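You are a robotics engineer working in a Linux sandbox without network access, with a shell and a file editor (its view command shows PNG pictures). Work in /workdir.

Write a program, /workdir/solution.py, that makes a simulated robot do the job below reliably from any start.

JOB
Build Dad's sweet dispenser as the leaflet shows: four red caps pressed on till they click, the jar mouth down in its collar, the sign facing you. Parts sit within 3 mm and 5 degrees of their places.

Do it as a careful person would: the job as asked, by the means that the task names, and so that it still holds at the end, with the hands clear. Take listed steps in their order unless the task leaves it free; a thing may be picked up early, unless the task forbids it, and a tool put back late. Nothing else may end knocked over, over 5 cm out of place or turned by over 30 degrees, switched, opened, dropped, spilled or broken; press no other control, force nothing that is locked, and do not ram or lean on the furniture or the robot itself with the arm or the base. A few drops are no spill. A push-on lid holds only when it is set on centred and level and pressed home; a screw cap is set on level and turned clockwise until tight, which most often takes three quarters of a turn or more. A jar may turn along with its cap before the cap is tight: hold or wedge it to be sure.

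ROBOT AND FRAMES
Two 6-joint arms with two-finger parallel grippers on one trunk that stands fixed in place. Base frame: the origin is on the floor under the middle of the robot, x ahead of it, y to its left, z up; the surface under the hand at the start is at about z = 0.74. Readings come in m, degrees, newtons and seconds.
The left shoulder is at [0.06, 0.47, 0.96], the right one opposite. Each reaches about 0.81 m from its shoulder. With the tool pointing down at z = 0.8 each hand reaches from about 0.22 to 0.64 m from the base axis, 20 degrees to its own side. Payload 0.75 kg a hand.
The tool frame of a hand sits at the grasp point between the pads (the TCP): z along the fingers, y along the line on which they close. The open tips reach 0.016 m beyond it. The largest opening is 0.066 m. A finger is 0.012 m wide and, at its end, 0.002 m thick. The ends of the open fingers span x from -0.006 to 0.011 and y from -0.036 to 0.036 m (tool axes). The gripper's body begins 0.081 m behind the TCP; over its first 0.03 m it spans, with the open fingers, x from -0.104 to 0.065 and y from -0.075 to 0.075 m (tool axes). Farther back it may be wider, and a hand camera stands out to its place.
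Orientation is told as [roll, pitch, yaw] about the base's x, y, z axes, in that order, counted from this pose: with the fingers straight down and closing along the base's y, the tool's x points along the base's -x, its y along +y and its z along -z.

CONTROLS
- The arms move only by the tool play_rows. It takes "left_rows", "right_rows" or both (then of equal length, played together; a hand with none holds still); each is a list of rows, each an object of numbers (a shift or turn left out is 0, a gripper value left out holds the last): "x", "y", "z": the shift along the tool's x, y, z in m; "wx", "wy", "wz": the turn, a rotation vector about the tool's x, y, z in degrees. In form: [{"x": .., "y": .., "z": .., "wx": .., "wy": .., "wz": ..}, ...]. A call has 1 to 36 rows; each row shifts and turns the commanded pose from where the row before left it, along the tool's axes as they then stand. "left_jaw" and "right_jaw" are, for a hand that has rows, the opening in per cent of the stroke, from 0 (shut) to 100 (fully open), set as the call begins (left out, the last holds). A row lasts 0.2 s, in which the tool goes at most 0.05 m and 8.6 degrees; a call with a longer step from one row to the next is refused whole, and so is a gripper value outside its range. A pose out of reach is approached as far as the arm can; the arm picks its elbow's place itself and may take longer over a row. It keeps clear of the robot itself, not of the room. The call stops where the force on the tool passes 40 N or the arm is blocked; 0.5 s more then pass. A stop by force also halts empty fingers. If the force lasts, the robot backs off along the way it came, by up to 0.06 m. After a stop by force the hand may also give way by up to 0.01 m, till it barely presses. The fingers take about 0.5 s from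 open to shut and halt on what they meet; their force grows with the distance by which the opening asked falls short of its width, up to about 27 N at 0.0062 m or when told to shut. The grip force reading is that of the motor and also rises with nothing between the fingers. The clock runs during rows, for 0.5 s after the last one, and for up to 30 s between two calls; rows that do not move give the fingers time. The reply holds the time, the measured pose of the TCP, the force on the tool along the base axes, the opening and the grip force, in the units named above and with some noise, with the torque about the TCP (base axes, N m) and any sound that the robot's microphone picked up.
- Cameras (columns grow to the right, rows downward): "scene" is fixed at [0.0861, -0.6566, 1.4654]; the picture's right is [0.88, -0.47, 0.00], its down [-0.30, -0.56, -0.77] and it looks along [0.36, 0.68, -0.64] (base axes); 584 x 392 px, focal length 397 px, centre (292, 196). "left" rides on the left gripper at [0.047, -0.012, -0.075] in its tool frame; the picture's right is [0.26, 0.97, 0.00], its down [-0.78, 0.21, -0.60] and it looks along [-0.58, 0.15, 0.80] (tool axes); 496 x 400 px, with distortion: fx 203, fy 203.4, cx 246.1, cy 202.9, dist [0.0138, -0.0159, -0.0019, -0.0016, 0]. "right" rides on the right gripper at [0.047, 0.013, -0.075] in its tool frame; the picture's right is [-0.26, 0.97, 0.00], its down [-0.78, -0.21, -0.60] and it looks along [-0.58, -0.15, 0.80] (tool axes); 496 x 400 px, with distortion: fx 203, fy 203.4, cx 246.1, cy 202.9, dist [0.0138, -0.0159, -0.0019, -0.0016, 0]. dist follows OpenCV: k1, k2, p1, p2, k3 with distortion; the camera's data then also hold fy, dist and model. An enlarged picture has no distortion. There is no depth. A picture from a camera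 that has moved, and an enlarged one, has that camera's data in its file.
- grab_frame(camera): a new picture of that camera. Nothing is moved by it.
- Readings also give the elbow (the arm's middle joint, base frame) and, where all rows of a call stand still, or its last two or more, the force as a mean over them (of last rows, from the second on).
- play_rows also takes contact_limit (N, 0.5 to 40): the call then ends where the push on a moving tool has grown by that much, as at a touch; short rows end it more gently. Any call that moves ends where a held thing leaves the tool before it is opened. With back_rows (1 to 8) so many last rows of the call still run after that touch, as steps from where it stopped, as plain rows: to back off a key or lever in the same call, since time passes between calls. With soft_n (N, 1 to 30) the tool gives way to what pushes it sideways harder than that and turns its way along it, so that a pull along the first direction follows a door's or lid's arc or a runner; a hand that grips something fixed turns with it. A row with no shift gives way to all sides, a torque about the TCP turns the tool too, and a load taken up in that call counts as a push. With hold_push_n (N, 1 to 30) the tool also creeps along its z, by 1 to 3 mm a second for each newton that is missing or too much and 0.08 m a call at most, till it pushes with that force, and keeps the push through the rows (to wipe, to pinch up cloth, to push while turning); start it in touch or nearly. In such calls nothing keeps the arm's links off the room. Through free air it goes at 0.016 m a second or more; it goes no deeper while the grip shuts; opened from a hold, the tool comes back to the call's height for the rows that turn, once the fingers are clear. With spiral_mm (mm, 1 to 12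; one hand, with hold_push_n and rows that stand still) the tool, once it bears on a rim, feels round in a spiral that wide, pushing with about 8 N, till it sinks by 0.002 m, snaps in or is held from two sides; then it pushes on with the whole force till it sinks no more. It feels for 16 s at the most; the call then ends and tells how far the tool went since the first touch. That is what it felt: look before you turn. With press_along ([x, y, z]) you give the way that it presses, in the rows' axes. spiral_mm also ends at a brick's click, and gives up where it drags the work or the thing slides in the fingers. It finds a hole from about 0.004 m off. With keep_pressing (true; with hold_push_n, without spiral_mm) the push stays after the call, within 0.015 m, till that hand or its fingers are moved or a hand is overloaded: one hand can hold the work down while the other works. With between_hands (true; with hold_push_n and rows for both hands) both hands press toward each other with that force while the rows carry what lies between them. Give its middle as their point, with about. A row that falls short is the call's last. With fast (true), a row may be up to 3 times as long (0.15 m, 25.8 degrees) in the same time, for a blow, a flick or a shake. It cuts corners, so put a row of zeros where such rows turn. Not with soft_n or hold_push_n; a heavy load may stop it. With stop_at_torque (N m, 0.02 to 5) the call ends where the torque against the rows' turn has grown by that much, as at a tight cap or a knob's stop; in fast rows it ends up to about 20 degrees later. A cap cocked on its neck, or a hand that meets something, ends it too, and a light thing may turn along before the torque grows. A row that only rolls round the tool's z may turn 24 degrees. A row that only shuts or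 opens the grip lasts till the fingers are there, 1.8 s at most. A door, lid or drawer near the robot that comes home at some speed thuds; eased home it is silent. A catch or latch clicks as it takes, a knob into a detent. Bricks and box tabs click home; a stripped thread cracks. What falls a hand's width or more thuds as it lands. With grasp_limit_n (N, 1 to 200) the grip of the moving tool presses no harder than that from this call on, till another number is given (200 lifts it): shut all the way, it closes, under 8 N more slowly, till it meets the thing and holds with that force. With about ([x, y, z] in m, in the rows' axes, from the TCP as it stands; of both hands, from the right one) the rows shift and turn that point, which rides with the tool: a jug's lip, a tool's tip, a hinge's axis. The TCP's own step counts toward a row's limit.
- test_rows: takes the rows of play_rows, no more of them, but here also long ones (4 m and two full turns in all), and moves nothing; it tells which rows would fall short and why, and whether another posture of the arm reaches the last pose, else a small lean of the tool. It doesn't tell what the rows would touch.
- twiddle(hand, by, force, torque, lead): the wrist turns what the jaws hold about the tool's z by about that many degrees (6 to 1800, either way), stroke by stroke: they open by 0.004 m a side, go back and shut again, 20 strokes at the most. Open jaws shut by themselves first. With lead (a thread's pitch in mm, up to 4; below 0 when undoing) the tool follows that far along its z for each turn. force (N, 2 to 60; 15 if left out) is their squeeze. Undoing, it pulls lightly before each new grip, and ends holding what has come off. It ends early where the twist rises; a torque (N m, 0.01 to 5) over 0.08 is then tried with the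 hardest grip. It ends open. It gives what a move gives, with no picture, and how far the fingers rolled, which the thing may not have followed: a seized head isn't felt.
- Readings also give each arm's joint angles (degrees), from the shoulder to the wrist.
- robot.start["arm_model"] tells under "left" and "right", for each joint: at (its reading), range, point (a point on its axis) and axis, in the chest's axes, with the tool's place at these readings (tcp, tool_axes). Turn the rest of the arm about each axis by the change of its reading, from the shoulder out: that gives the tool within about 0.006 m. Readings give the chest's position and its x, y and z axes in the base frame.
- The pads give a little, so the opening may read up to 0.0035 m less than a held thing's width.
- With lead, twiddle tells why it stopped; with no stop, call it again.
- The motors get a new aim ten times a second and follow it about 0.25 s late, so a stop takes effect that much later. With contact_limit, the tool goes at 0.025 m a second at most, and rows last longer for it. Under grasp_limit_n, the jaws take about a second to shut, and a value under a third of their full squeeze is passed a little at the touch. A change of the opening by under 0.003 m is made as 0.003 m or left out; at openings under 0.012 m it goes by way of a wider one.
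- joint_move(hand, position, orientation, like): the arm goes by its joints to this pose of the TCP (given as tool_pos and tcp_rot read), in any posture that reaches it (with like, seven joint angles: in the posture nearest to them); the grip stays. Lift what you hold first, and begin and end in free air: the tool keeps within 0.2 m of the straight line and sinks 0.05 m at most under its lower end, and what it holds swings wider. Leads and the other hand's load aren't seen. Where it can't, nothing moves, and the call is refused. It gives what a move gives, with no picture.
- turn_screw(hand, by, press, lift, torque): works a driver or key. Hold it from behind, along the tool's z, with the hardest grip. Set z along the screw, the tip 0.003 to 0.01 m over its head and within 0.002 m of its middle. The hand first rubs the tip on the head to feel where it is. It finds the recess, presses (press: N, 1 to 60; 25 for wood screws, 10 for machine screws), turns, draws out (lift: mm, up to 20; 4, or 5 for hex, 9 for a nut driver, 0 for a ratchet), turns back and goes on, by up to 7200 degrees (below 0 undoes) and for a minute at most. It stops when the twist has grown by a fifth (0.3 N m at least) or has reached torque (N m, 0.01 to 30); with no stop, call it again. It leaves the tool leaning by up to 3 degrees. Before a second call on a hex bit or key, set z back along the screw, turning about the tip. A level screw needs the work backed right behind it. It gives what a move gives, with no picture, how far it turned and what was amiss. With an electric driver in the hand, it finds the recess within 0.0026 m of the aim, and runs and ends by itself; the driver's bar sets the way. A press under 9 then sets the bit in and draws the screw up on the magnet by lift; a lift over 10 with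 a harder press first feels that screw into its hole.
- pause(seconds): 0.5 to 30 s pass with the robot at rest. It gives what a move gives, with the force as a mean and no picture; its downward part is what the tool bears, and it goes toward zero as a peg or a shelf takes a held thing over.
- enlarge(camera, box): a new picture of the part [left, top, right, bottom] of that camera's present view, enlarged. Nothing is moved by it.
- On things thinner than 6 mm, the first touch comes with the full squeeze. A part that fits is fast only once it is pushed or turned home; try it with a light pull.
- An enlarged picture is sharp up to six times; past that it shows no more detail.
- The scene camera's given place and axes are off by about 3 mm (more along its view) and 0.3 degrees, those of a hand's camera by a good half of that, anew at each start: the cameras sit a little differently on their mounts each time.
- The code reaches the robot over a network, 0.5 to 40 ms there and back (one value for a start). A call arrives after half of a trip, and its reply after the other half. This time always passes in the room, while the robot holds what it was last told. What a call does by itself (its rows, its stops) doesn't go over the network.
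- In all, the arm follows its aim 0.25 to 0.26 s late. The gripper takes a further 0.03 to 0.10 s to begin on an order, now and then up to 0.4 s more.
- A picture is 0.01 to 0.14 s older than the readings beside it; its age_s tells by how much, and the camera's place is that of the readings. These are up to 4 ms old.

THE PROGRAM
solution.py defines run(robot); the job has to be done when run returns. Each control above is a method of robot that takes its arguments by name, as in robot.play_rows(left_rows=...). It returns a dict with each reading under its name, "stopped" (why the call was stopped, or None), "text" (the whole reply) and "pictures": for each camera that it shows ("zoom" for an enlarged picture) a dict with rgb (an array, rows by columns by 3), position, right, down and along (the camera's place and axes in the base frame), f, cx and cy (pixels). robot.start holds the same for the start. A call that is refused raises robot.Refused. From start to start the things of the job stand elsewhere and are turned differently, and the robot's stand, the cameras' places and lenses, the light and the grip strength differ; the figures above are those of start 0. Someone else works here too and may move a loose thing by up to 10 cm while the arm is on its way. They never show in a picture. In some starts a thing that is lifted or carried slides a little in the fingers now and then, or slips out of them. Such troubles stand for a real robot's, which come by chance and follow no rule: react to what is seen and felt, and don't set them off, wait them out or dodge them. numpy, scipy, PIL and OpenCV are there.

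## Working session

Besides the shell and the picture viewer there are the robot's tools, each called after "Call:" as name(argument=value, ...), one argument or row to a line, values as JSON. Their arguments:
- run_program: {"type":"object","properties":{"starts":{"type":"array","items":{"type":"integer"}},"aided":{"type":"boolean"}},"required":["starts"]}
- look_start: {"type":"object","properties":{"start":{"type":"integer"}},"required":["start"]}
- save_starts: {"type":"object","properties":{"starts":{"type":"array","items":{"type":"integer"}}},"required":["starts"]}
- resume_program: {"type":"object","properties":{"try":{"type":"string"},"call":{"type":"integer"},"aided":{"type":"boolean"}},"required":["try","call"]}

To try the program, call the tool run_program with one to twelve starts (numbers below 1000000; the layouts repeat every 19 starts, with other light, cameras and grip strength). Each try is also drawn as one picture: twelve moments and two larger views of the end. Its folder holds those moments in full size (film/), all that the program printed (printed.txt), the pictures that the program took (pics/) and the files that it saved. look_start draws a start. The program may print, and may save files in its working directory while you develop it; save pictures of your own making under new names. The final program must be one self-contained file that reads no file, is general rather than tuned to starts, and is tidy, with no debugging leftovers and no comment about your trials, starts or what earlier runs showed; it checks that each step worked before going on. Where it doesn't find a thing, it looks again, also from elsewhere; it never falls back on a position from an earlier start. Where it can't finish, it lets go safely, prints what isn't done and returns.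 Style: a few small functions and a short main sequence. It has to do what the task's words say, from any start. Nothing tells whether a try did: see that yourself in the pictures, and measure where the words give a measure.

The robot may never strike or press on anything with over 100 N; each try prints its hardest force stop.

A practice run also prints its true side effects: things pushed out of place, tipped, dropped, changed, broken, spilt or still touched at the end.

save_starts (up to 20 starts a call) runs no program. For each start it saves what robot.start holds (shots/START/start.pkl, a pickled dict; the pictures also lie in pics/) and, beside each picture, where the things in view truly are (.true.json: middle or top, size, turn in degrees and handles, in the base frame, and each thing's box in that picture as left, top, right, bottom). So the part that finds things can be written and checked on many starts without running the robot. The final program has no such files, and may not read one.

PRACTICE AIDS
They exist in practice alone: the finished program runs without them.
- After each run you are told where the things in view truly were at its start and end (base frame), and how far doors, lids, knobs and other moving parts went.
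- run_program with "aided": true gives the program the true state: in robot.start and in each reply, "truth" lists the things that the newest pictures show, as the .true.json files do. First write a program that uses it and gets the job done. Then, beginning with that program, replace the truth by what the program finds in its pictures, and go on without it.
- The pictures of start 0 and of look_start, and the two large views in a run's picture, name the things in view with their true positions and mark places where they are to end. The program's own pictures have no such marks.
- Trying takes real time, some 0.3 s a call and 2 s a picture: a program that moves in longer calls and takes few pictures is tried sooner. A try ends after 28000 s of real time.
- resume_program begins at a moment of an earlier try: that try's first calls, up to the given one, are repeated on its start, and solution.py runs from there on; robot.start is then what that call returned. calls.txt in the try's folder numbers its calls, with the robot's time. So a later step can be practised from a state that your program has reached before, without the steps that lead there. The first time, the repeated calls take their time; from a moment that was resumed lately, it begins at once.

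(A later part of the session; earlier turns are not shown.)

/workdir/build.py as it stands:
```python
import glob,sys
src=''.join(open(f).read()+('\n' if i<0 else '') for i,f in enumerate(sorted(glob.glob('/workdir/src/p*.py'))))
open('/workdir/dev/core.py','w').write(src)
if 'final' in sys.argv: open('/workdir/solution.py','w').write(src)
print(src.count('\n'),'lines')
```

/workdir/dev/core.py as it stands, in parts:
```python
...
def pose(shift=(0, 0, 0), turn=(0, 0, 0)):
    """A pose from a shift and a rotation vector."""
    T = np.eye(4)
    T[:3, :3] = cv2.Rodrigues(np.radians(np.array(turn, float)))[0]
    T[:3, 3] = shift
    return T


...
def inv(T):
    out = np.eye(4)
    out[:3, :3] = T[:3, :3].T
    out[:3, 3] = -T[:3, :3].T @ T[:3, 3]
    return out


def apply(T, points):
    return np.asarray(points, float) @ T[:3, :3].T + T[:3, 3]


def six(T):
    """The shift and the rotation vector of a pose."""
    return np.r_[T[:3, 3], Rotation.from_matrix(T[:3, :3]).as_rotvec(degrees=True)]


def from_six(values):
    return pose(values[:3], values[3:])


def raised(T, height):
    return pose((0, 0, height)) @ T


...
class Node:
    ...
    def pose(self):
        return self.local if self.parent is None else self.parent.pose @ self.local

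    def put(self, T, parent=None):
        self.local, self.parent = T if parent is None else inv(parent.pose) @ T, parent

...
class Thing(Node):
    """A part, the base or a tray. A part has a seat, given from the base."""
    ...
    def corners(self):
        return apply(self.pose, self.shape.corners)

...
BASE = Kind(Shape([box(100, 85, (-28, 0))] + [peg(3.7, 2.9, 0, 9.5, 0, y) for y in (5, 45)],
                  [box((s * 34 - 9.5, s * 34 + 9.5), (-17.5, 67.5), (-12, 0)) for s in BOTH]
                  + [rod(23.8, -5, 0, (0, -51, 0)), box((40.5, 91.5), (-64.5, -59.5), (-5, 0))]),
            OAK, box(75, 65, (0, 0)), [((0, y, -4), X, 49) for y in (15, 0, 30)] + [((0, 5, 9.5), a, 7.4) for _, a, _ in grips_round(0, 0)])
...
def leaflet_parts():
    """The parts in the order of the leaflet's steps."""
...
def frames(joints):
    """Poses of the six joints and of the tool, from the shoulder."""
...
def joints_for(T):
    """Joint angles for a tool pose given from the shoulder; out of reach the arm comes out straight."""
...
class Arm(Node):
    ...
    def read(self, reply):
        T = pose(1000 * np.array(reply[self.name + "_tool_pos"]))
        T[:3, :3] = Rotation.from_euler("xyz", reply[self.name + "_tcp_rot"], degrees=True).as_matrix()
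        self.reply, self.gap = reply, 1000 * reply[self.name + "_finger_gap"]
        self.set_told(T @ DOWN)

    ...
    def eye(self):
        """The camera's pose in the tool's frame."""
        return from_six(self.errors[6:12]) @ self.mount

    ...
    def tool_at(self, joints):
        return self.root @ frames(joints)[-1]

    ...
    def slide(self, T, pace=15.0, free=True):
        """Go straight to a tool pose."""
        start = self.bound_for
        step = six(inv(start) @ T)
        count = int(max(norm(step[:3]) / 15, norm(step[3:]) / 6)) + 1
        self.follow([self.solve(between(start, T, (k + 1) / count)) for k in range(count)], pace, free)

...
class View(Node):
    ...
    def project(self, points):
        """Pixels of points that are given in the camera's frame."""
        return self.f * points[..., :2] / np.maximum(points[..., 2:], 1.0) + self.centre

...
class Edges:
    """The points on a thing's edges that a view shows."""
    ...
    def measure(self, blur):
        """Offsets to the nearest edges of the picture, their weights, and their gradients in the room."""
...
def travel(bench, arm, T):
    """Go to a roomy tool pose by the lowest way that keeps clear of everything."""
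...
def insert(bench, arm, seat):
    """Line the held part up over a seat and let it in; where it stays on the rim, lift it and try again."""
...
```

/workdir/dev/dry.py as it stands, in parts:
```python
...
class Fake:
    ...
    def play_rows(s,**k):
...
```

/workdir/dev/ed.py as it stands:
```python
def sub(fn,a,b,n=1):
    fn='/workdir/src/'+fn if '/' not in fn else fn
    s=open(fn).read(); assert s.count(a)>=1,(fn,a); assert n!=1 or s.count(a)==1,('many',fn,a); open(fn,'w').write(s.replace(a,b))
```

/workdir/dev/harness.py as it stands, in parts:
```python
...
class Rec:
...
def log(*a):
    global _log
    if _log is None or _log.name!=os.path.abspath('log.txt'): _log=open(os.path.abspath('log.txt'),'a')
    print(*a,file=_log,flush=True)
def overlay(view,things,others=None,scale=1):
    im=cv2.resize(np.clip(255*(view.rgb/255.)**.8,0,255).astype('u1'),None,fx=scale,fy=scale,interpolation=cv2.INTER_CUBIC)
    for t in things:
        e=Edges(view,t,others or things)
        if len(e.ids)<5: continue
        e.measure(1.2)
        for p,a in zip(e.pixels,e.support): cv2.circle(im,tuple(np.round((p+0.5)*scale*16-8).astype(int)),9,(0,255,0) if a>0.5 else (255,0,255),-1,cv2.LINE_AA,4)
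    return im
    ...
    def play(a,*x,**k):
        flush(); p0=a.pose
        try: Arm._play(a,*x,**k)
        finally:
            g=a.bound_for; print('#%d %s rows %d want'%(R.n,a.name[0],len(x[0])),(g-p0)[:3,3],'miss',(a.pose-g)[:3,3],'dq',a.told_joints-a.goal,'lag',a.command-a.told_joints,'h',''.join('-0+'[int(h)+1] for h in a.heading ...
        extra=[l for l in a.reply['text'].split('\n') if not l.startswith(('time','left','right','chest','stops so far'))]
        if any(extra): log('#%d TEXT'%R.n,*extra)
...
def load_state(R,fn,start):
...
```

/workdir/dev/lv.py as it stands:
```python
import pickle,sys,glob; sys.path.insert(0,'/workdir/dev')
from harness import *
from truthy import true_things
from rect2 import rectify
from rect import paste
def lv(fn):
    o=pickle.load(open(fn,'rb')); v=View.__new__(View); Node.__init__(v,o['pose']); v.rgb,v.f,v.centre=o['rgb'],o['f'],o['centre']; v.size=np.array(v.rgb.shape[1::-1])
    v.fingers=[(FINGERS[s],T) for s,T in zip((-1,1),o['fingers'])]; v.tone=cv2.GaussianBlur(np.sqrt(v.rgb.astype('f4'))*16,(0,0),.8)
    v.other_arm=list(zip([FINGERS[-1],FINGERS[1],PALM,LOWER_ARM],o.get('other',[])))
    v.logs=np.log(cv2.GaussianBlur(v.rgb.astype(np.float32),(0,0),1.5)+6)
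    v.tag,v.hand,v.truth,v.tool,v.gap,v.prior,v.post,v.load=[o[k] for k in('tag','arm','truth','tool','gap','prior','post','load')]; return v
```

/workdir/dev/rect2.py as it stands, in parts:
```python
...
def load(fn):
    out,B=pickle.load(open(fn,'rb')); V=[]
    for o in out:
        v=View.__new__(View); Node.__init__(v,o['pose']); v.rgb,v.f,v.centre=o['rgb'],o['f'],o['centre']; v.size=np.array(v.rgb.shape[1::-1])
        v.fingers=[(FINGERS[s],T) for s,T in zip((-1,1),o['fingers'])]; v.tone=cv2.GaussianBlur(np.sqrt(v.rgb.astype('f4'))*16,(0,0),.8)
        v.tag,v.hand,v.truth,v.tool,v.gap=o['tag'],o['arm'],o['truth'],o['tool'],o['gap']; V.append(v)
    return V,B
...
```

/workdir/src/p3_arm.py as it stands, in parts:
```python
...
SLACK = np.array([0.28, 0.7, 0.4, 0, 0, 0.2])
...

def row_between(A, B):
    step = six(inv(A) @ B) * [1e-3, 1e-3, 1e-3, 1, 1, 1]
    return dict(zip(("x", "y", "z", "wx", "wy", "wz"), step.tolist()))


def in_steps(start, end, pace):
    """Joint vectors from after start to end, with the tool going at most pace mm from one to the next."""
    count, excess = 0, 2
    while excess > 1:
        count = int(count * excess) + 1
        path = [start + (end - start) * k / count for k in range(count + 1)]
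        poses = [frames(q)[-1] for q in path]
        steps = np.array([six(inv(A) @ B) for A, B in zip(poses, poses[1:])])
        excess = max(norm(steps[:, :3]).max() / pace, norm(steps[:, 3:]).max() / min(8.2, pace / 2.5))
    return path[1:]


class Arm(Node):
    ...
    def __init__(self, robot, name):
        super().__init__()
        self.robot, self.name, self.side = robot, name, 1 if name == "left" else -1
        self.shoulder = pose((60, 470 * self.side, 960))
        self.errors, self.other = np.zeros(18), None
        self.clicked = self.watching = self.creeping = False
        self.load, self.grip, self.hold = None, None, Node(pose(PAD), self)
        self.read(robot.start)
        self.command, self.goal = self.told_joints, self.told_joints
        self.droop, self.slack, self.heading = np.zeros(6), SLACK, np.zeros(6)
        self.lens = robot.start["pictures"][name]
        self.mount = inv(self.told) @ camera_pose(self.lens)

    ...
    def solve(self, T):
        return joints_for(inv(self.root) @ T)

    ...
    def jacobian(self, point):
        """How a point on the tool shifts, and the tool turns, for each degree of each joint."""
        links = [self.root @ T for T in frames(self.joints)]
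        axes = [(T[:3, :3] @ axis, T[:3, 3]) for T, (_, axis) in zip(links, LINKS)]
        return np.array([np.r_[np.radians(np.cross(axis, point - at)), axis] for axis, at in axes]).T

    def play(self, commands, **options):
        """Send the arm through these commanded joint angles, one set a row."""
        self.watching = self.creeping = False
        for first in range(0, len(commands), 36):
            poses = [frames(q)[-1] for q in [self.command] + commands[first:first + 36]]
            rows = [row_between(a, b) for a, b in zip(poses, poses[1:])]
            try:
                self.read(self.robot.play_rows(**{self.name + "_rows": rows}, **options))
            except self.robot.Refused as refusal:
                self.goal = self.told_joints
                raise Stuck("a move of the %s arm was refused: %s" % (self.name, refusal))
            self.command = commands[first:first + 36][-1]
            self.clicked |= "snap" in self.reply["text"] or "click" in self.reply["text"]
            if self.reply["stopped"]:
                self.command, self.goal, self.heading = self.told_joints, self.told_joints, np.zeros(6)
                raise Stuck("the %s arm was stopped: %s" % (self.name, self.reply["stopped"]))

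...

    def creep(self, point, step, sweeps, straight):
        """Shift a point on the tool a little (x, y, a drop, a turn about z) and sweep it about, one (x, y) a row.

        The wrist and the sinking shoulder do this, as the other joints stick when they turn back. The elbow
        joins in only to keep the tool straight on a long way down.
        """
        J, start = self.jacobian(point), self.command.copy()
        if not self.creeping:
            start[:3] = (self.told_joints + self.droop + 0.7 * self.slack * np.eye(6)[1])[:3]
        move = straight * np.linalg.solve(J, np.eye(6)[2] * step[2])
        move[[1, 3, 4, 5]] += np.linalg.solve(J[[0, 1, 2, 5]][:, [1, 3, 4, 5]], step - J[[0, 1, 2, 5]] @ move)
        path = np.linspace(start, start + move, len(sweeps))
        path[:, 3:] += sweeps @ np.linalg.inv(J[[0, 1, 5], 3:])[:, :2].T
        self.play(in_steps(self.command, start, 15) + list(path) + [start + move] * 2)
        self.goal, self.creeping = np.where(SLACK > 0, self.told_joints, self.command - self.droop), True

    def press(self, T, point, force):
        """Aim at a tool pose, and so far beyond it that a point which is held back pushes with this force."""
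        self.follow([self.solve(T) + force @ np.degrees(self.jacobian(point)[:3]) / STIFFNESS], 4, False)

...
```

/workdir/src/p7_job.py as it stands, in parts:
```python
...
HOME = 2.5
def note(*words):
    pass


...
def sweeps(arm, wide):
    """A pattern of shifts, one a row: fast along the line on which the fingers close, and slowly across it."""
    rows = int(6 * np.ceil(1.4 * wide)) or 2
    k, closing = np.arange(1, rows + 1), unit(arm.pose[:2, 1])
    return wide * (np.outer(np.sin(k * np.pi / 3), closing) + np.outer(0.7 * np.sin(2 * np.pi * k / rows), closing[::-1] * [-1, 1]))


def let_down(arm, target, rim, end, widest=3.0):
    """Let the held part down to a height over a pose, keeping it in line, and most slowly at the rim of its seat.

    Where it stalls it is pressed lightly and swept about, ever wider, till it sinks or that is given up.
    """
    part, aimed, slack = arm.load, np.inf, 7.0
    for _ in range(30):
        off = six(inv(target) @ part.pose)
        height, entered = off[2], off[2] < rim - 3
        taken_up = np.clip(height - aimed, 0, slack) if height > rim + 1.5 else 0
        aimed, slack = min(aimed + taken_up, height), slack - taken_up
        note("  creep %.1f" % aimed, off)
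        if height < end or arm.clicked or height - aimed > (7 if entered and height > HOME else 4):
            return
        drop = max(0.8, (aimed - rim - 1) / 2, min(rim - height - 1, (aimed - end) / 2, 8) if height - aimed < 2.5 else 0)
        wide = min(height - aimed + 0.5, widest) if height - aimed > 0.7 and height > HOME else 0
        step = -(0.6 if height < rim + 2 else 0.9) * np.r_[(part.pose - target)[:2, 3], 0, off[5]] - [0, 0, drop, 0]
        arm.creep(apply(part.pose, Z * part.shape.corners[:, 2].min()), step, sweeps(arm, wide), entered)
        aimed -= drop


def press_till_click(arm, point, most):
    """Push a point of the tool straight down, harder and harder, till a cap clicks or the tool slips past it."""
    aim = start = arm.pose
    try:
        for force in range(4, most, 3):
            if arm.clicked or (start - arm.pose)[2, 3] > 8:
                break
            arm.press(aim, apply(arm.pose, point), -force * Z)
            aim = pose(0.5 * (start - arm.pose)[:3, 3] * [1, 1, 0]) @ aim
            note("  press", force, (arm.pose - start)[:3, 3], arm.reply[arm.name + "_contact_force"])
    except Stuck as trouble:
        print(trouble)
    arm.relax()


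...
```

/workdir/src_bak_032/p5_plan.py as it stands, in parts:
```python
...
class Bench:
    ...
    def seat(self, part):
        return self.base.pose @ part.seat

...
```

Call:
resume_program(
  try="032_start48",
  call=237,
)

```text
start 48: the program ran to its end; ended at 770 s after 91 calls; force stops 0; side effects: none; picture: runs/035_start48/film.png
truly, at the start (base frame, m): oak dispenser base middle [0.604, -0.049, 0.759], turned -93.0 degrees; sweet chute middle [0.598, 0.178, 0.765], turned -88.0 degrees; grooved side board middle [0.595, 0.293, 0.816], turned -88.0 degrees; grooved side board middle [0.593, 0.363, 0.816], turned -88.0 degrees; dosing drum middle [0.451, 0.207, 0.773], turned -88.0 degrees; dispenser panel middle [0.63, -0.32, 0.78], turned -90.0 degrees; acrylic pane middle [0.63, -0.412, 0.78], turned -90.0 degrees; collared top plate middle [0.45, -0.24, 0.759], turned -90.0 degrees; upturned glass jar middle [0.454, -0.411, 0.793], turned 96.0 degrees; sweet dish middle [0.453, 0.324, 0.755], turned -139.0 degrees; chalkboard sign middle [0.63, -0.228, 0.773], turned -90.0 degrees; dowel cap middle [0.56, -0.212, 0.754], turned -90.0 degrees; dowel cap middle [0.486, -0.32, 0.754], turned -112.0 degrees; dowel cap middle [0.56, -0.272, 0.754], turned -90.0 degrees; dowel cap middle [0.523, -0.356, 0.754], turned 116.0 degrees; fittings tray middle [0.525, -0.32, 0.751], turned -90.0 degrees
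truly, at the end (base frame, m): oak dispenser base middle [0.408, -0.005, 0.759], turned -93.0 degrees; sweet chute middle [0.434, -0.007, 0.789], turned -93.0 degrees; grooved side board middle [0.431, -0.04, 0.824], turned 87.0 degrees; grooved side board middle [0.435, 0.028, 0.824], turned -93.0 degrees; dosing drum middle [0.433, -0.014, 0.844], turned -93.0 degrees; dispenser panel middle [0.63, -0.32, 0.78], turned -90.0 degrees; acrylic pane middle [0.63, -0.412, 0.78], turned -90.0 degrees; collared top plate middle [0.45, -0.24, 0.759], turned -90.0 degrees; upturned glass jar middle [0.454, -0.411, 0.793], turned 96.0 degrees; sweet dish middle [0.454, 0.324, 0.755], turned -139.0 degrees; chalkboard sign middle [0.63, -0.228, 0.773], turned -90.0 degrees; dowel cap middle [0.486, -0.32, 0.754], turned -112.0 degrees; dowel cap middle [0.523, -0.356, 0.754], turned 116.0 degrees; woodwork tray middle [0.528, 0.261, 0.759], turned -88.0 degrees; fittings tray middle [0.525, -0.32, 0.751], turned -90.0 degrees; sweet dispenser leaflet middle [0.832, 0.026, 0.873], turned -95.0 degrees
```

```bash
cd /workdir && head -12 runs/035*/log.txt
```

```text
start [ 0.06 -2.21  1.86  0.4  -1.6  -0.62] [-2.59 -0.21 12.77]
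reset [-0.2  -0.88  1.33  0.31 -1.05 -0.23] [ 0.51 -1.11  2.07]
sweeps j3 [-0.23 -0.35 -0.24  0.39 -0.31 -0.41] [1.61 0.29 5.57]
sweeps j4 [-0.81 -0.96  0.68  0.57 -0.14 -0.45] [ 3.71 -5.31  6.17]
sweeps j5 [-0.89 -0.05 -0.81  0.63  0.36 -0.4 ] [ 6.01 -3.31  5.67]
still [-0.59 -0.26 -0.42  0.46 -0.3  -0.17] [ 4.71 -1.21  5.87]
pitch steps [-0.35 -1.15  0.75  0.3  -0.22 -0.06] [ 0.51 -3.31  7.47]
small steps [-0.39 -0.53  0.76  0.28 -0.38 -0.24] [ 1.81 -2.61  1.27]
big sweeps [-0.55 -0.92  1.28  0.38 -1.87 -0.21] [ 5.01 -0.81  3.57]
time: 769.9
left_tool_pos: [0.4357, 0.0011, 0.9119]
left_tcp_rot: [-2.9, 22.7, 84.2]
```

```bash
cd /workdir && cat > solution.py <<'E'
import sys; sys.path.insert(0,'/workdir/dev')
from harness import *
def run(robot):
    R=Rec(robot); b=load_state(R,'/workdir/runs/032_start48/state_drum.pkl',48); a=b.arms[1]; D={}
    T=a.tool_at(np.array([50.46,37.26,60.38,12.92,67.88,140.83])); travel(b,a,raised(T,120)); a.slide(raised(T,100),8)
    c=a.command.copy(); E=np.eye(6)
    def do(tag,rows):
        a.play(rows); D.setdefault(tag,[]).append(np.r_[a.told_joints-a.command,(a.told-a.shoulder@frames(a.command)[-1])[:3,3],a.reply['right_joint angles'],a.reply['time']])
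    for n in range(10): do('still',[c]*3)
    for n in range(20): do('reset',[c+[1,-2,-1,0,0,0]]*3+[c]*5)
    for n in range(20): do('sweep',[c+E[3]*0.9*np.sin(k*np.pi/3) for k in range(1,13)]+[c]*2)
    for n in range(20): do('roll',[c+E[5]*2]*2+[c]*3)
    for n in range(20): do('slowreset',list(np.linspace(c,c+[1,-2,-1,0,0,0],3))+list(np.linspace(c+[1,-2,-1,0,0,0],c,15))+[c]*2)
    for n in range(30): do('down',[c+E[1]*0.1*n]*3)
    pickle.dump(D,open('d.pkl','wb'))
E
```

```text
(no output)
```

Call:
resume_program(
  try="032_start48",
  call=237,
)

```text
start 48: the program ran to its end; ended at 815 s after 122 calls; force stops 0; side effects: none; picture: runs/036_start48/film.png
truly, at the start (base frame, m): oak dispenser base middle [0.604, -0.049, 0.759], turned -93.0 degrees; sweet chute middle [0.598, 0.178, 0.765], turned -88.0 degrees; grooved side board middle [0.595, 0.293, 0.816], turned -88.0 degrees; grooved side board middle [0.593, 0.363, 0.816], turned -88.0 degrees; dosing drum middle [0.451, 0.207, 0.773], turned -88.0 degrees; dispenser panel middle [0.63, -0.32, 0.78], turned -90.0 degrees; acrylic pane middle [0.63, -0.412, 0.78], turned -90.0 degrees; collared top plate middle [0.45, -0.24, 0.759], turned -90.0 degrees; upturned glass jar middle [0.454, -0.411, 0.793], turned 96.0 degrees; sweet dish middle [0.453, 0.324, 0.755], turned -139.0 degrees; chalkboard sign middle [0.63, -0.228, 0.773], turned -90.0 degrees; dowel cap middle [0.56, -0.212, 0.754], turned -90.0 degrees; dowel cap middle [0.486, -0.32, 0.754], turned -112.0 degrees; dowel cap middle [0.56, -0.272, 0.754], turned -90.0 degrees; dowel cap middle [0.523, -0.356, 0.754], turned 116.0 degrees; fittings tray middle [0.525, -0.32, 0.751], turned -90.0 degrees
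truly, at the end (base frame, m): oak dispenser base middle [0.408, -0.005, 0.759], turned -93.0 degrees; sweet chute middle [0.434, -0.007, 0.789], turned -93.0 degrees; grooved side board middle [0.431, -0.04, 0.824], turned 87.0 degrees; grooved side board middle [0.435, 0.028, 0.824], turned -93.0 degrees; dosing drum middle [0.433, -0.014, 0.844], turned -93.0 degrees; dispenser panel middle [0.63, -0.32, 0.78], turned -90.0 degrees; acrylic pane middle [0.63, -0.412, 0.78], turned -90.0 degrees; collared top plate middle [0.45, -0.24, 0.759], turned -90.0 degrees; upturned glass jar middle [0.454, -0.411, 0.793], turned 96.0 degrees; sweet dish middle [0.454, 0.324, 0.755], turned -139.0 degrees; chalkboard sign middle [0.63, -0.228, 0.773], turned -90.0 degrees; dowel cap middle [0.486, -0.32, 0.754], turned -112.0 degrees; dowel cap middle [0.523, -0.356, 0.754], turned 116.0 degrees; woodwork tray middle [0.528, 0.261, 0.759], turned -88.0 degrees; fittings tray middle [0.525, -0.32, 0.751], turned -90.0 degrees; sweet dispenser leaflet middle [0.832, 0.026, 0.873], turned -95.0 degrees
```

```bash
cd /workdir && cat dev/plot.py | head -20; python3 - <<'E'
import pickle,glob,numpy as np,cv2
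D=pickle.load(open(glob.glob('runs/036*/d.pkl')[0],'rb'))
A=np.vstack([np.array(v) for v in D.values()]); im=np.full((900,1300,3),255,'u1')
x=0
for k,v in D.items():
    cv2.line(im,(40+x*10,0),(40+x*10,900),(200,200,200)); cv2.putText(im,k,(42+x*10,14),0,.45,(0,0,0)); x+=len(v)
for j,n in enumerate('waist shoulder elbow roll3 pitch roll5 x y z'.split()):
    y=A[:,j]-A[:,j].mean(); s=35 if j<6 else 7; y0=60+j*97
    for g in (-1,0,1): cv2.line(im,(0,y0+g*35),(1300,y0+g*35),(225,225,225))
    cv2.putText(im,n,(0,y0),0,.45,(0,0,200)); P=np.c_[40+10*np.arange(len(y)),y0-s*y].astype('i4'); cv2.polylines(im,[P],False,(160,60,0),1,cv2.LINE_AA)
    for p in P: cv2.circle(im,tuple(p.tolist()),2,(0,0,0),-1)
cv2.imwrite('/tmp/m.png',im)
E
```

```text
import numpy as np, cv2
def plot(series,w=500,h=260,title=''):
    im=np.full((h,w,3),255,'u1'); xs=np.concatenate([s[0] for s in series]); ys=np.concatenate([s[1] for s in series])
    x0,x1,y0,y1=xs.min(),xs.max(),ys.min(),ys.max(); x1+=1e-9; y1+=1e-9
    cols=[(0,0,0),(220,0,0),(0,150,0),(0,0,220),(200,120,0),(150,0,150),(0,150,150)]
    P=lambda x,y:(int(40+(x-x0)/(x1-x0)*(w-50)),int(h-20-(y-y0)/(y1-y0)*(h-35)))
    for y in np.linspace(y0,y1,5): cv2.line(im,P(x0,y),P(x1,y),(220,220,220)); cv2.putText(im,'%.2f'%y,(0,P(x0,y)[1]),0,.35,(0,0,0))
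    for x in np.linspace(x0,x1,5): cv2.putText(im,'%.1f'%x,(P(x,y0)[0]-15,h-4),0,.35,(0,0,0))
    for s,c in zip(series,cols):
        pts=[P(x,y) for x,y in zip(s[0],s[1])]
        if len(s)<3: cv2.polylines(im,[np.array(pts)],False,c,1,cv2.LINE_AA)
        for p in pts: cv2.circle(im,p,2,c,-1)
    cv2.putText(im,title,(45,11),0,.4,(0,0,0)); return im
```

View /tmp/m.png

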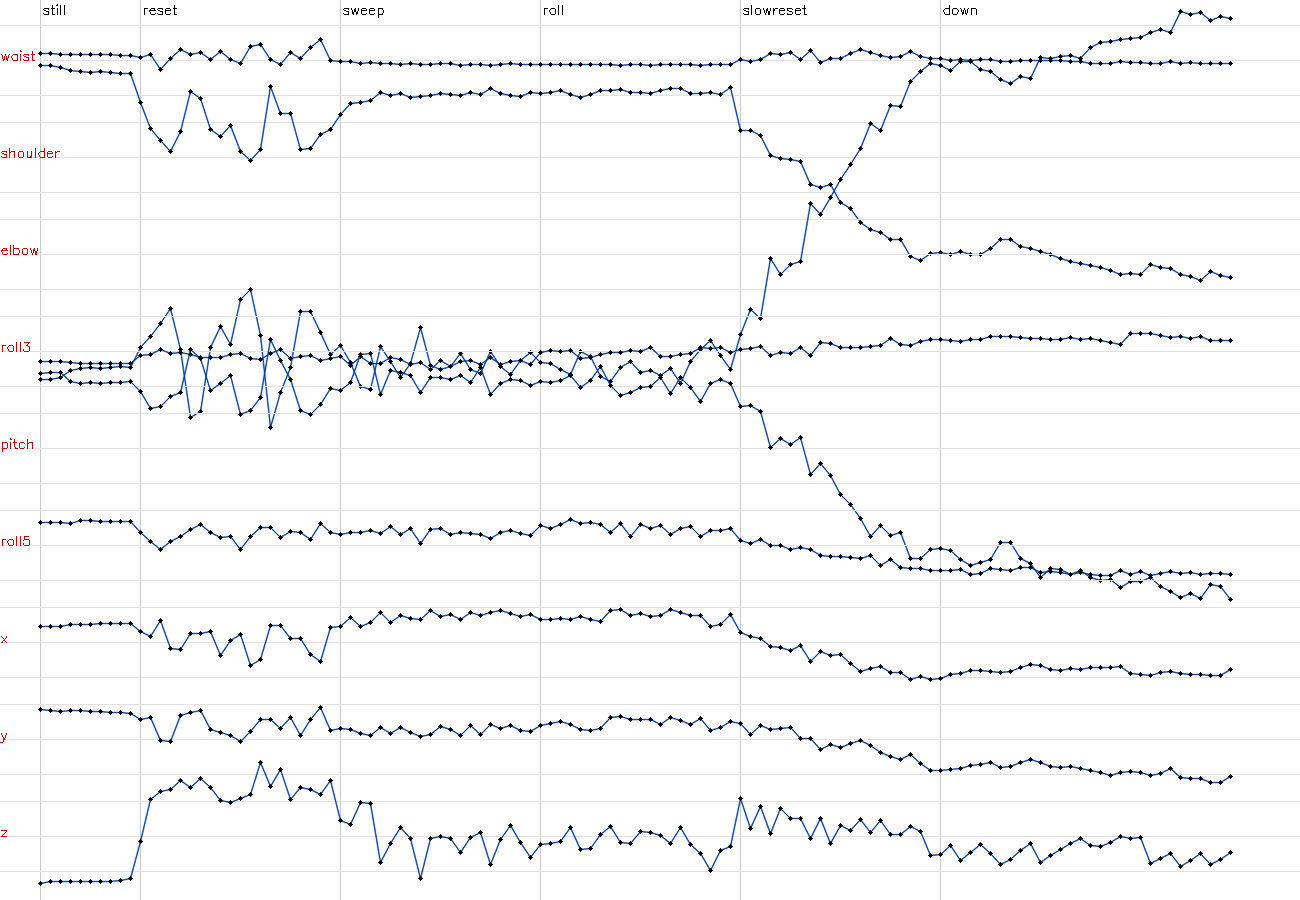

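```bash
cd /workdir && python3 - <<'E'
import sys; sys.path.insert(0,'/workdir/dev')
from harness import *
import glob
np.set_printoptions(precision=3)
D=pickle.load(open(glob.glob('runs/036*/d.pkl')[0],'rb'))
A=np.array(D['slowreset']); print('observed drift/call',np.polyfit(np.arange(20),A[:,:9],1)[0])
print(np.array(D['still'])[0])
ja=np.array(D['still'])[0][9:15]; dq=np.array(D['still'])[0][:6]
st=pickle.load(open('runs/032_start48/state_drum.pkl','rb')); err=st['arms'][1][0]
sh=pose((60,-470,960)); root=sh@from_six(err[12:]); T=root@frames(np.array([50.46,37.26,60.38,12.92,67.88,140.83]))[-1]
q=joints_for(inv(root)@raised(T,100))-err[:6]; c=q+np.array([0.06,-2.21,1.86,.4,-1.6,-.62]); print(c)
rows=list(np.linspace(c,c+[1,-2,-1,0,0,0],3))+list(np.linspace(c+[1,-2,-1,0,0,0],c,15))+[c]*2
P=[frames(x)[-1] for x in [c]+rows]; S=np.array([six(inv(a)@b) for a,b in zip(P,P[1:])]); print(S[[1,2,4,10,17]])
for dl,dr in ((1,9),(1,2),(1,1),(0,9),(2,2)):
    Tt=P[0]
    for s in S: Tt=Tt@from_six(np.r_[s[:3].round(dl),s[3:].round(dr)])
    print(dl,dr,joints_for(Tt)-c,(Tt-P[0])[:3,3])
for k,v in D.items(): v=np.array(v); print(k,np.diff(v[:,:9],axis=0).std(0)/1.41)
E
```

```text
observed drift/call [ 0.005 -0.21   0.412  0.015 -0.246 -0.045 -0.341 -0.298 -0.191]
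[  0.418   1.871  -1.641  -0.628   0.935   0.53    0.136   3.505 -10.241  50.3    37.8     0.     40.9    13.8    85.9   147.8   538.7  ]
[ 50.269  36.186  41.389  14.347  84.394 146.904]
[[  6.861  -5.244 -11.236  -0.564   1.223  -0.828]
 [  6.901  -5.219 -11.268  -0.554   1.231  -0.824]
 [ -1.014   0.727   1.603   0.078  -0.176   0.117]
 [ -1.009   0.73    1.6     0.08   -0.175   0.118]
 [ -1.003   0.733   1.595   0.081  -0.174   0.119]]
1 9 [ 0.042 -0.025  0.033 -0.013 -0.018  0.038] [-0.345  0.179  0.06 ]
1 2 [ 0.043 -0.002 -0.013 -0.016  0.026  0.075] [-0.355  0.167  0.059]
1 1 [ 0.057  0.535 -1.064 -0.091  0.942 -0.009] [-0.359  0.105  0.069]
0 9 [-0.193  1.293 -1.22   0.061 -0.024 -0.202] [ 4.353  2.475 -5.516]
2 2 [ 0.001  0.023 -0.045 -0.003  0.044  0.037] [-0.009 -0.011 -0.003]
still [0.004 0.018 0.043 0.009 0.056 0.021 0.049 0.075 0.075]
reset [0.206 0.491 0.809 0.073 0.48  0.168 1.774 1.342 1.69 ]
sweep [0.017 0.077 0.402 0.119 0.325 0.125 0.602 0.581 2.407]
roll [0.009 0.056 0.247 0.075 0.219 0.133 0.495 0.511 1.222]
slowreset [0.101 0.163 0.402 0.105 0.293 0.081 0.59  0.592 1.764]
down [0.018 0.084 0.14  0.051 0.152 0.05  0.258 0.331 0.94 ]
```

```bash
cd /workdir && cat > solution.py <<'E'
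import sys; sys.path.insert(0,'/workdir/dev')
from harness import *
def run(robot):
    R=Rec(robot); b=load_state(R,'/workdir/runs/032_start48/state_drum.pkl',48); a=b.arms[1]; D={}; E=np.eye(6)
    def rec(tag): D.setdefault(tag,[]).append(np.r_[a.told_joints-a.command,(a.told-a.shoulder@frames(a.command)[-1])[:3,3],a.told_joints])
    def do(tag,rows): a.play(rows); rec(tag)
    for el,sh,pi in ((50,30,75),(65,22,68),(85,10,60)):
        q=np.array([40,sh,el,12,pi,140.]); T=a.tool_at(q); travel(b,a,raised(T,20)); a.slide(T,8); c=a.command.copy()
        for n in range(10): do('sweep%d'%el,[c+E[3]*0.5*np.sin(k*np.pi/3) for k in range(1,13)]+[c]*2)
        for n in range(20): do('down%d'%el,[c+(E[1]-.5*E[4])*0.1*n]*4)
    z=dict(x=0,y=0,z=0,wx=0,wy=0,wz=0)
    for tag,row in (('y.04',dict(y=4e-5)),('y.14',dict(y=14e-5)),('wz.004',dict(wz=.004)),('wz.04',dict(wz=.04))):
        t0=a.told
        for n in range(8): a.read(R.play_rows(right_rows=[row]*36))
        log(tag,six(inv(t0)@a.told))
    pickle.dump(D,open('d.pkl','wb'))
E
```

```text
(no output)
```

Call:
resume_program(
  try="032_start48",
  call=237,
)

```text
start 48: the program ran to its end; ended at 974 s after 128 calls; force stops 0; side effects: none; picture: runs/037_start48/film.png
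truly, at the start (base frame, m): oak dispenser base middle [0.604, -0.049, 0.759], turned -93.0 degrees; sweet chute middle [0.598, 0.178, 0.765], turned -88.0 degrees; grooved side board middle [0.595, 0.293, 0.816], turned -88.0 degrees; grooved side board middle [0.593, 0.363, 0.816], turned -88.0 degrees; dosing drum middle [0.451, 0.207, 0.773], turned -88.0 degrees; dispenser panel middle [0.63, -0.32, 0.78], turned -90.0 degrees; acrylic pane middle [0.63, -0.412, 0.78], turned -90.0 degrees; collared top plate middle [0.45, -0.24, 0.759], turned -90.0 degrees; upturned glass jar middle [0.454, -0.411, 0.793], turned 96.0 degrees; sweet dish middle [0.453, 0.324, 0.755], turned -139.0 degrees; chalkboard sign middle [0.63, -0.228, 0.773], turned -90.0 degrees; dowel cap middle [0.56, -0.212, 0.754], turned -90.0 degrees; dowel cap middle [0.486, -0.32, 0.754], turned -112.0 degrees; dowel cap middle [0.56, -0.272, 0.754], turned -90.0 degrees; dowel cap middle [0.523, -0.356, 0.754], turned 116.0 degrees; fittings tray middle [0.525, -0.32, 0.751], turned -90.0 degrees
truly, at the end (base frame, m): oak dispenser base middle [0.408, -0.005, 0.759], turned -93.0 degrees; sweet chute middle [0.434, -0.007, 0.789], turned -93.0 degrees; grooved side board middle [0.431, -0.04, 0.824], turned 87.0 degrees; grooved side board middle [0.435, 0.028, 0.824], turned -93.0 degrees; dosing drum middle [0.433, -0.014, 0.844], turned -93.0 degrees; dispenser panel middle [0.63, -0.32, 0.78], turned -90.0 degrees; acrylic pane middle [0.63, -0.412, 0.78], turned -90.0 degrees; collared top plate middle [0.45, -0.24, 0.759], turned -90.0 degrees; upturned glass jar middle [0.454, -0.411, 0.793], turned 96.0 degrees; sweet dish middle [0.454, 0.324, 0.755], turned -139.0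 degrees; chalkboard sign middle [0.63, -0.228, 0.773], turned -90.0 degrees; dowel cap middle [0.486, -0.32, 0.754], turned -112.0 degrees; woodwork tray middle [0.528, 0.261, 0.759], turned -88.0 degrees; fittings tray middle [0.525, -0.32, 0.751], turned -90.0 degrees; sweet dispenser leaflet middle [0.832, 0.026, 0.873], turned -95.0 degrees
```

```bash
cd /workdir && cat runs/037*/log.txt; python3 - <<'E'
import pickle,glob,numpy as np,cv2
np.set_printoptions(precision=2,suppress=True,linewidth=160)
D=pickle.load(open(glob.glob('runs/037*/d.pkl')[0],'rb'))
for k,v in D.items(): v=np.array(v); print(k,np.diff(v[:,:9],axis=0).std(0)/1.41,'trend',(v[-1]-v[0])[6:9])
for k in ('down65','down85'): v=np.array(D[k]); print(k); print((v[:,9:]-v[0,9:]).T[[1,2,4]])
E
```

```text
y.04 [ 0.9  1.3  1.7  0.1 -0.1  0.1]
y.14 [-2.8 25.2 -0.9  0.2 -0.2  0.1]
wz.004 [ 0.7  2.2 -0.2  0.   0.1  0. ]
wz.04 [ 0.7 -0.2  1.  -0.   0.2 11. ]
sweep50 [0.03 0.06 0.33 0.15 0.27 0.13 0.59 0.5  1.38] trend [-0.4 -1.8  2.8]
down50 [0.02 0.04 0.1  0.04 0.13 0.04 0.18 0.13 0.51] trend [-0.91 -0.26  9.49]
sweep65 [0.02 0.04 0.17 0.18 0.17 0.22 0.23 0.41 1.04] trend [ 0.  -1.3  3.8]
down65 [0.02 0.07 0.03 0.04 0.11 0.03 0.29 0.19 0.71] trend [0.47 0.65 8.6 ]
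sweep85 [0.02 0.03 0.07 0.12 0.16 0.1  0.62 0.29 0.42] trend [-1.4  0.   2.8]
down85 [0.02 0.06 0.06 0.03 0.1  0.04 0.28 0.18 0.5 ] trend [-1.74 -0.3   3.35]
down65
[[ 0.    0.04  0.06  0.09  0.07  0.1   0.08  0.08  0.14  0.24  0.24  0.55  0.86  0.88  0.9   0.93  1.11  1.22  1.24  1.25]
 [ 0.   -0.1  -0.15 -0.17 -0.17 -0.2  -0.13 -0.11 -0.04 -0.12 -0.1  -0.15 -0.18 -0.23 -0.26 -0.3  -0.25 -0.2  -0.23 -0.21]
 [ 0.    0.03  0.06 -0.01 -0.11 -0.46 -0.5  -0.71 -0.55 -0.43 -0.58 -0.59 -0.44 -0.49 -0.56 -0.55 -0.72 -0.95 -0.94 -1.36]]
down85
[[ 0.   -0.   -0.02  0.03 -0.02 -0.05 -0.03 -0.03  0.    0.14  0.28  0.51  0.51  0.56  0.68  0.86  1.02  1.03  1.22  1.42]
 [ 0.    0.    0.04 -0.04  0.28  0.32  0.3   0.32  0.35  0.25  0.28  0.23  0.21  0.15  0.21  0.19  0.13  0.11  0.19  0.12]
 [ 0.   -0.01 -0.17 -0.21 -0.55 -0.31 -0.3  -0.32 -0.38 -0.55 -0.62 -0.42 -0.4  -0.54 -0.72 -0.75 -0.7  -0.7  -0.99 -0.83]]
```

```bash
cd /workdir
python3 - <<'E'
import sys,re; sys.path.insert(0,'dev')
from ed import sub
def cut(fn,a,b,new):
    s=open('src/'+fn).read(); i=s.index(a); j=s.index(b,i) if b else len(s); open('src/'+fn,'w').write(s[:i]+new+s[j:])
cut('p3_arm.py','def row_between','def in_steps','''def rows_through(T, poses):
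    """Rows from a pose through further ones, as finely as the robot takes them, and the pose at which they end."""
    rows = []
    for end in poses:
        step = six(inv(T) @ end)
        step = np.r_[step[:3].round(1), step[3:].round(2)]
        rows.append(dict(zip(("x", "y", "z", "wx", "wy", "wz"), (step / np.repeat([1000, 1], 3)).round(4).tolist())))
        T = T @ from_six(step)
    return rows, T


''')
sub('p3_arm.py','''            poses = [frames(q)[-1] for q in [self.command] + commands[first:first + 36]]
            rows = [row_between(a, b) for a, b in zip(poses, poses[1:])]
''','''            rows, end = rows_through(frames(self.command)[-1], [frames(q)[-1] for q in commands[first:first + 36]])
''')
sub('p3_arm.py','''            self.command = commands[first:first + 36][-1]
''','''            self.command, self.spare = commands[first:first + 36][-1], inv(frames(commands[first:first + 36][-1])[-1]) @ end
''')
sub('p3_arm.py','rows_through(frames(self.command)[-1], [','rows_through(frames(self.command)[-1] @ self.spare, [')
sub('p3_arm.py','self.errors, self.other = np.zeros(18), None','self.errors, self.other, self.spare = np.zeros(18), None, np.eye(4)')
cut('p3_arm.py','    def creep(self','    def press(self','''    def creep(self, point, step, sweeps, level):
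        """Shift a point on the tool a little and turn the tool (six values), sweeping it about by one (x, y) a row.

        The wrist and the sinking shoulder do this, as the other joints stick when they turn back; those join in
        only to keep the tool level.
        """
        J, start, move = self.jacobian(point), self.command.copy(), np.zeros(6)
        if not self.creeping:
            start[:3] -= (0.6 * self.slack * np.where(np.arange(6) == 1, 2 * np.minimum(self.heading, 0), self.heading))[:3]
        ways, joints = (range(6), range(6)) if level else ([0, 1, 2, 5], [1, 3, 4, 5])
        move[joints] = np.linalg.solve(J[np.ix_(ways, joints)], step[ways])
        path = np.linspace(start, start + move, len(sweeps))
        path[:, 3:] += sweeps @ np.linalg.inv(J[[0, 1, 5], 3:])[:, :2].T
        self.play(list(path) + [start + move] * 2)
        self.goal, self.creeping = np.where(SLACK > 0, self.told_joints, self.command - self.droop), True

''')
cut('p7_job.py','def let_down(','def press_till_click','''def let_down(arm, target, rim, end, widest=3.0):
    """Let the held part down to a height over a pose, keeping it in line, and most slowly at the rim of its seat.

    Where it stalls it is pressed lightly and swept about, ever wider, till it sinks or that is given up.
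    """
    part, aimed, slack = arm.load, np.inf, 11.0
    for _ in range(40):
        miss = np.r_[(target - part.pose)[:3, 3], six(target @ inv(part.pose))[3:]]
        height, inside = -miss[2], -miss[2] < rim - 3
        taken_up = np.clip(height - aimed, 0, slack) if height > rim + 1.5 else 0
        aimed, slack = min(aimed + taken_up, height), slack - taken_up
        pressed = height - aimed
        note("  creep %.1f" % aimed, six(inv(target) @ part.pose))
        if height < end or arm.clicked or pressed > (10 if inside and height > HOME else 4):
            return
        drop = np.clip(max((aimed - rim - 1) / 2, min(rim - height - 1, (aimed - end) / 2, 6 - pressed)), 0.8, 5)
        wide = min((pressed + 0.5) / (1 + inside), widest) if pressed > 0.7 and height > HOME else 0
        step = np.r_[0.7 * miss[:2], -drop, np.clip(0.5 * miss[3:5], -0.3, 0.3), 0.7 * miss[5]]
        arm.creep(apply(part.pose, Z * part.shape.corners[:, 2].min()), step, sweeps(arm, wide), inside and height > 8)
        aimed -= drop


''')
E
python3 build.py; cat > dev/zoom.py <<'E'
# zoom.py RUN part view... : crop round a part with its edges drawn
from lv import *
run,name=sys.argv[1:3]; ims=[]
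kinds={p.name:p for p in leaflet_parts()}; kinds['base']=Thing('base',BASE)
for n in sys.argv[3:]:
    v=lv(glob.glob('/workdir/runs/%s*/v/%03d.pkl'%(run,int(n)))[0]); ts=[]
    for k,T in v.post.items():
        if k in kinds: kinds[k].put(T); ts.append(kinds[k])
    t=[t for t in ts if name in t.name][0]; px=v.project(apply(inv(v.pose),t.corners)); c=(px.min(0)+px.max(0))/2; r=max(np.ptp(px,axis=0).max()*.6,60); S=4
    o=overlay(v,[t],ts,S); raw=cv2.resize(np.clip(255*(v.rgb/255.)**.8,0,255).astype('u1'),None,fx=S,fy=S,interpolation=cv2.INTER_CUBIC)
    M=np.array([[1,0,-(c[0]-r)*S],[0,1,-(c[1]-r)*S]])*(440/(2*r*S))
    e=Edges(v,t,ts); e.measure(1.2); o=cv2.warpAffine(raw,M,(440,440),flags=cv2.INTER_AREA); o2=o.copy()
    for p,a in zip(e.pixels,e.support): cv2.circle(o2,tuple(np.round((M@np.r_[(p+.5)*S,1])*16).astype(int)),22,(0,255,0) if a>.5 else (255,0,255),-1,cv2.LINE_AA,4)
    ims.append(np.vstack([o,o2]))
cv2.imwrite('/tmp/m.png',np.hstack(ims)[...,::-1])
E
python3 dev/zoom.py 034 pane 249 250 252 253
```

```text
1735 lines
```

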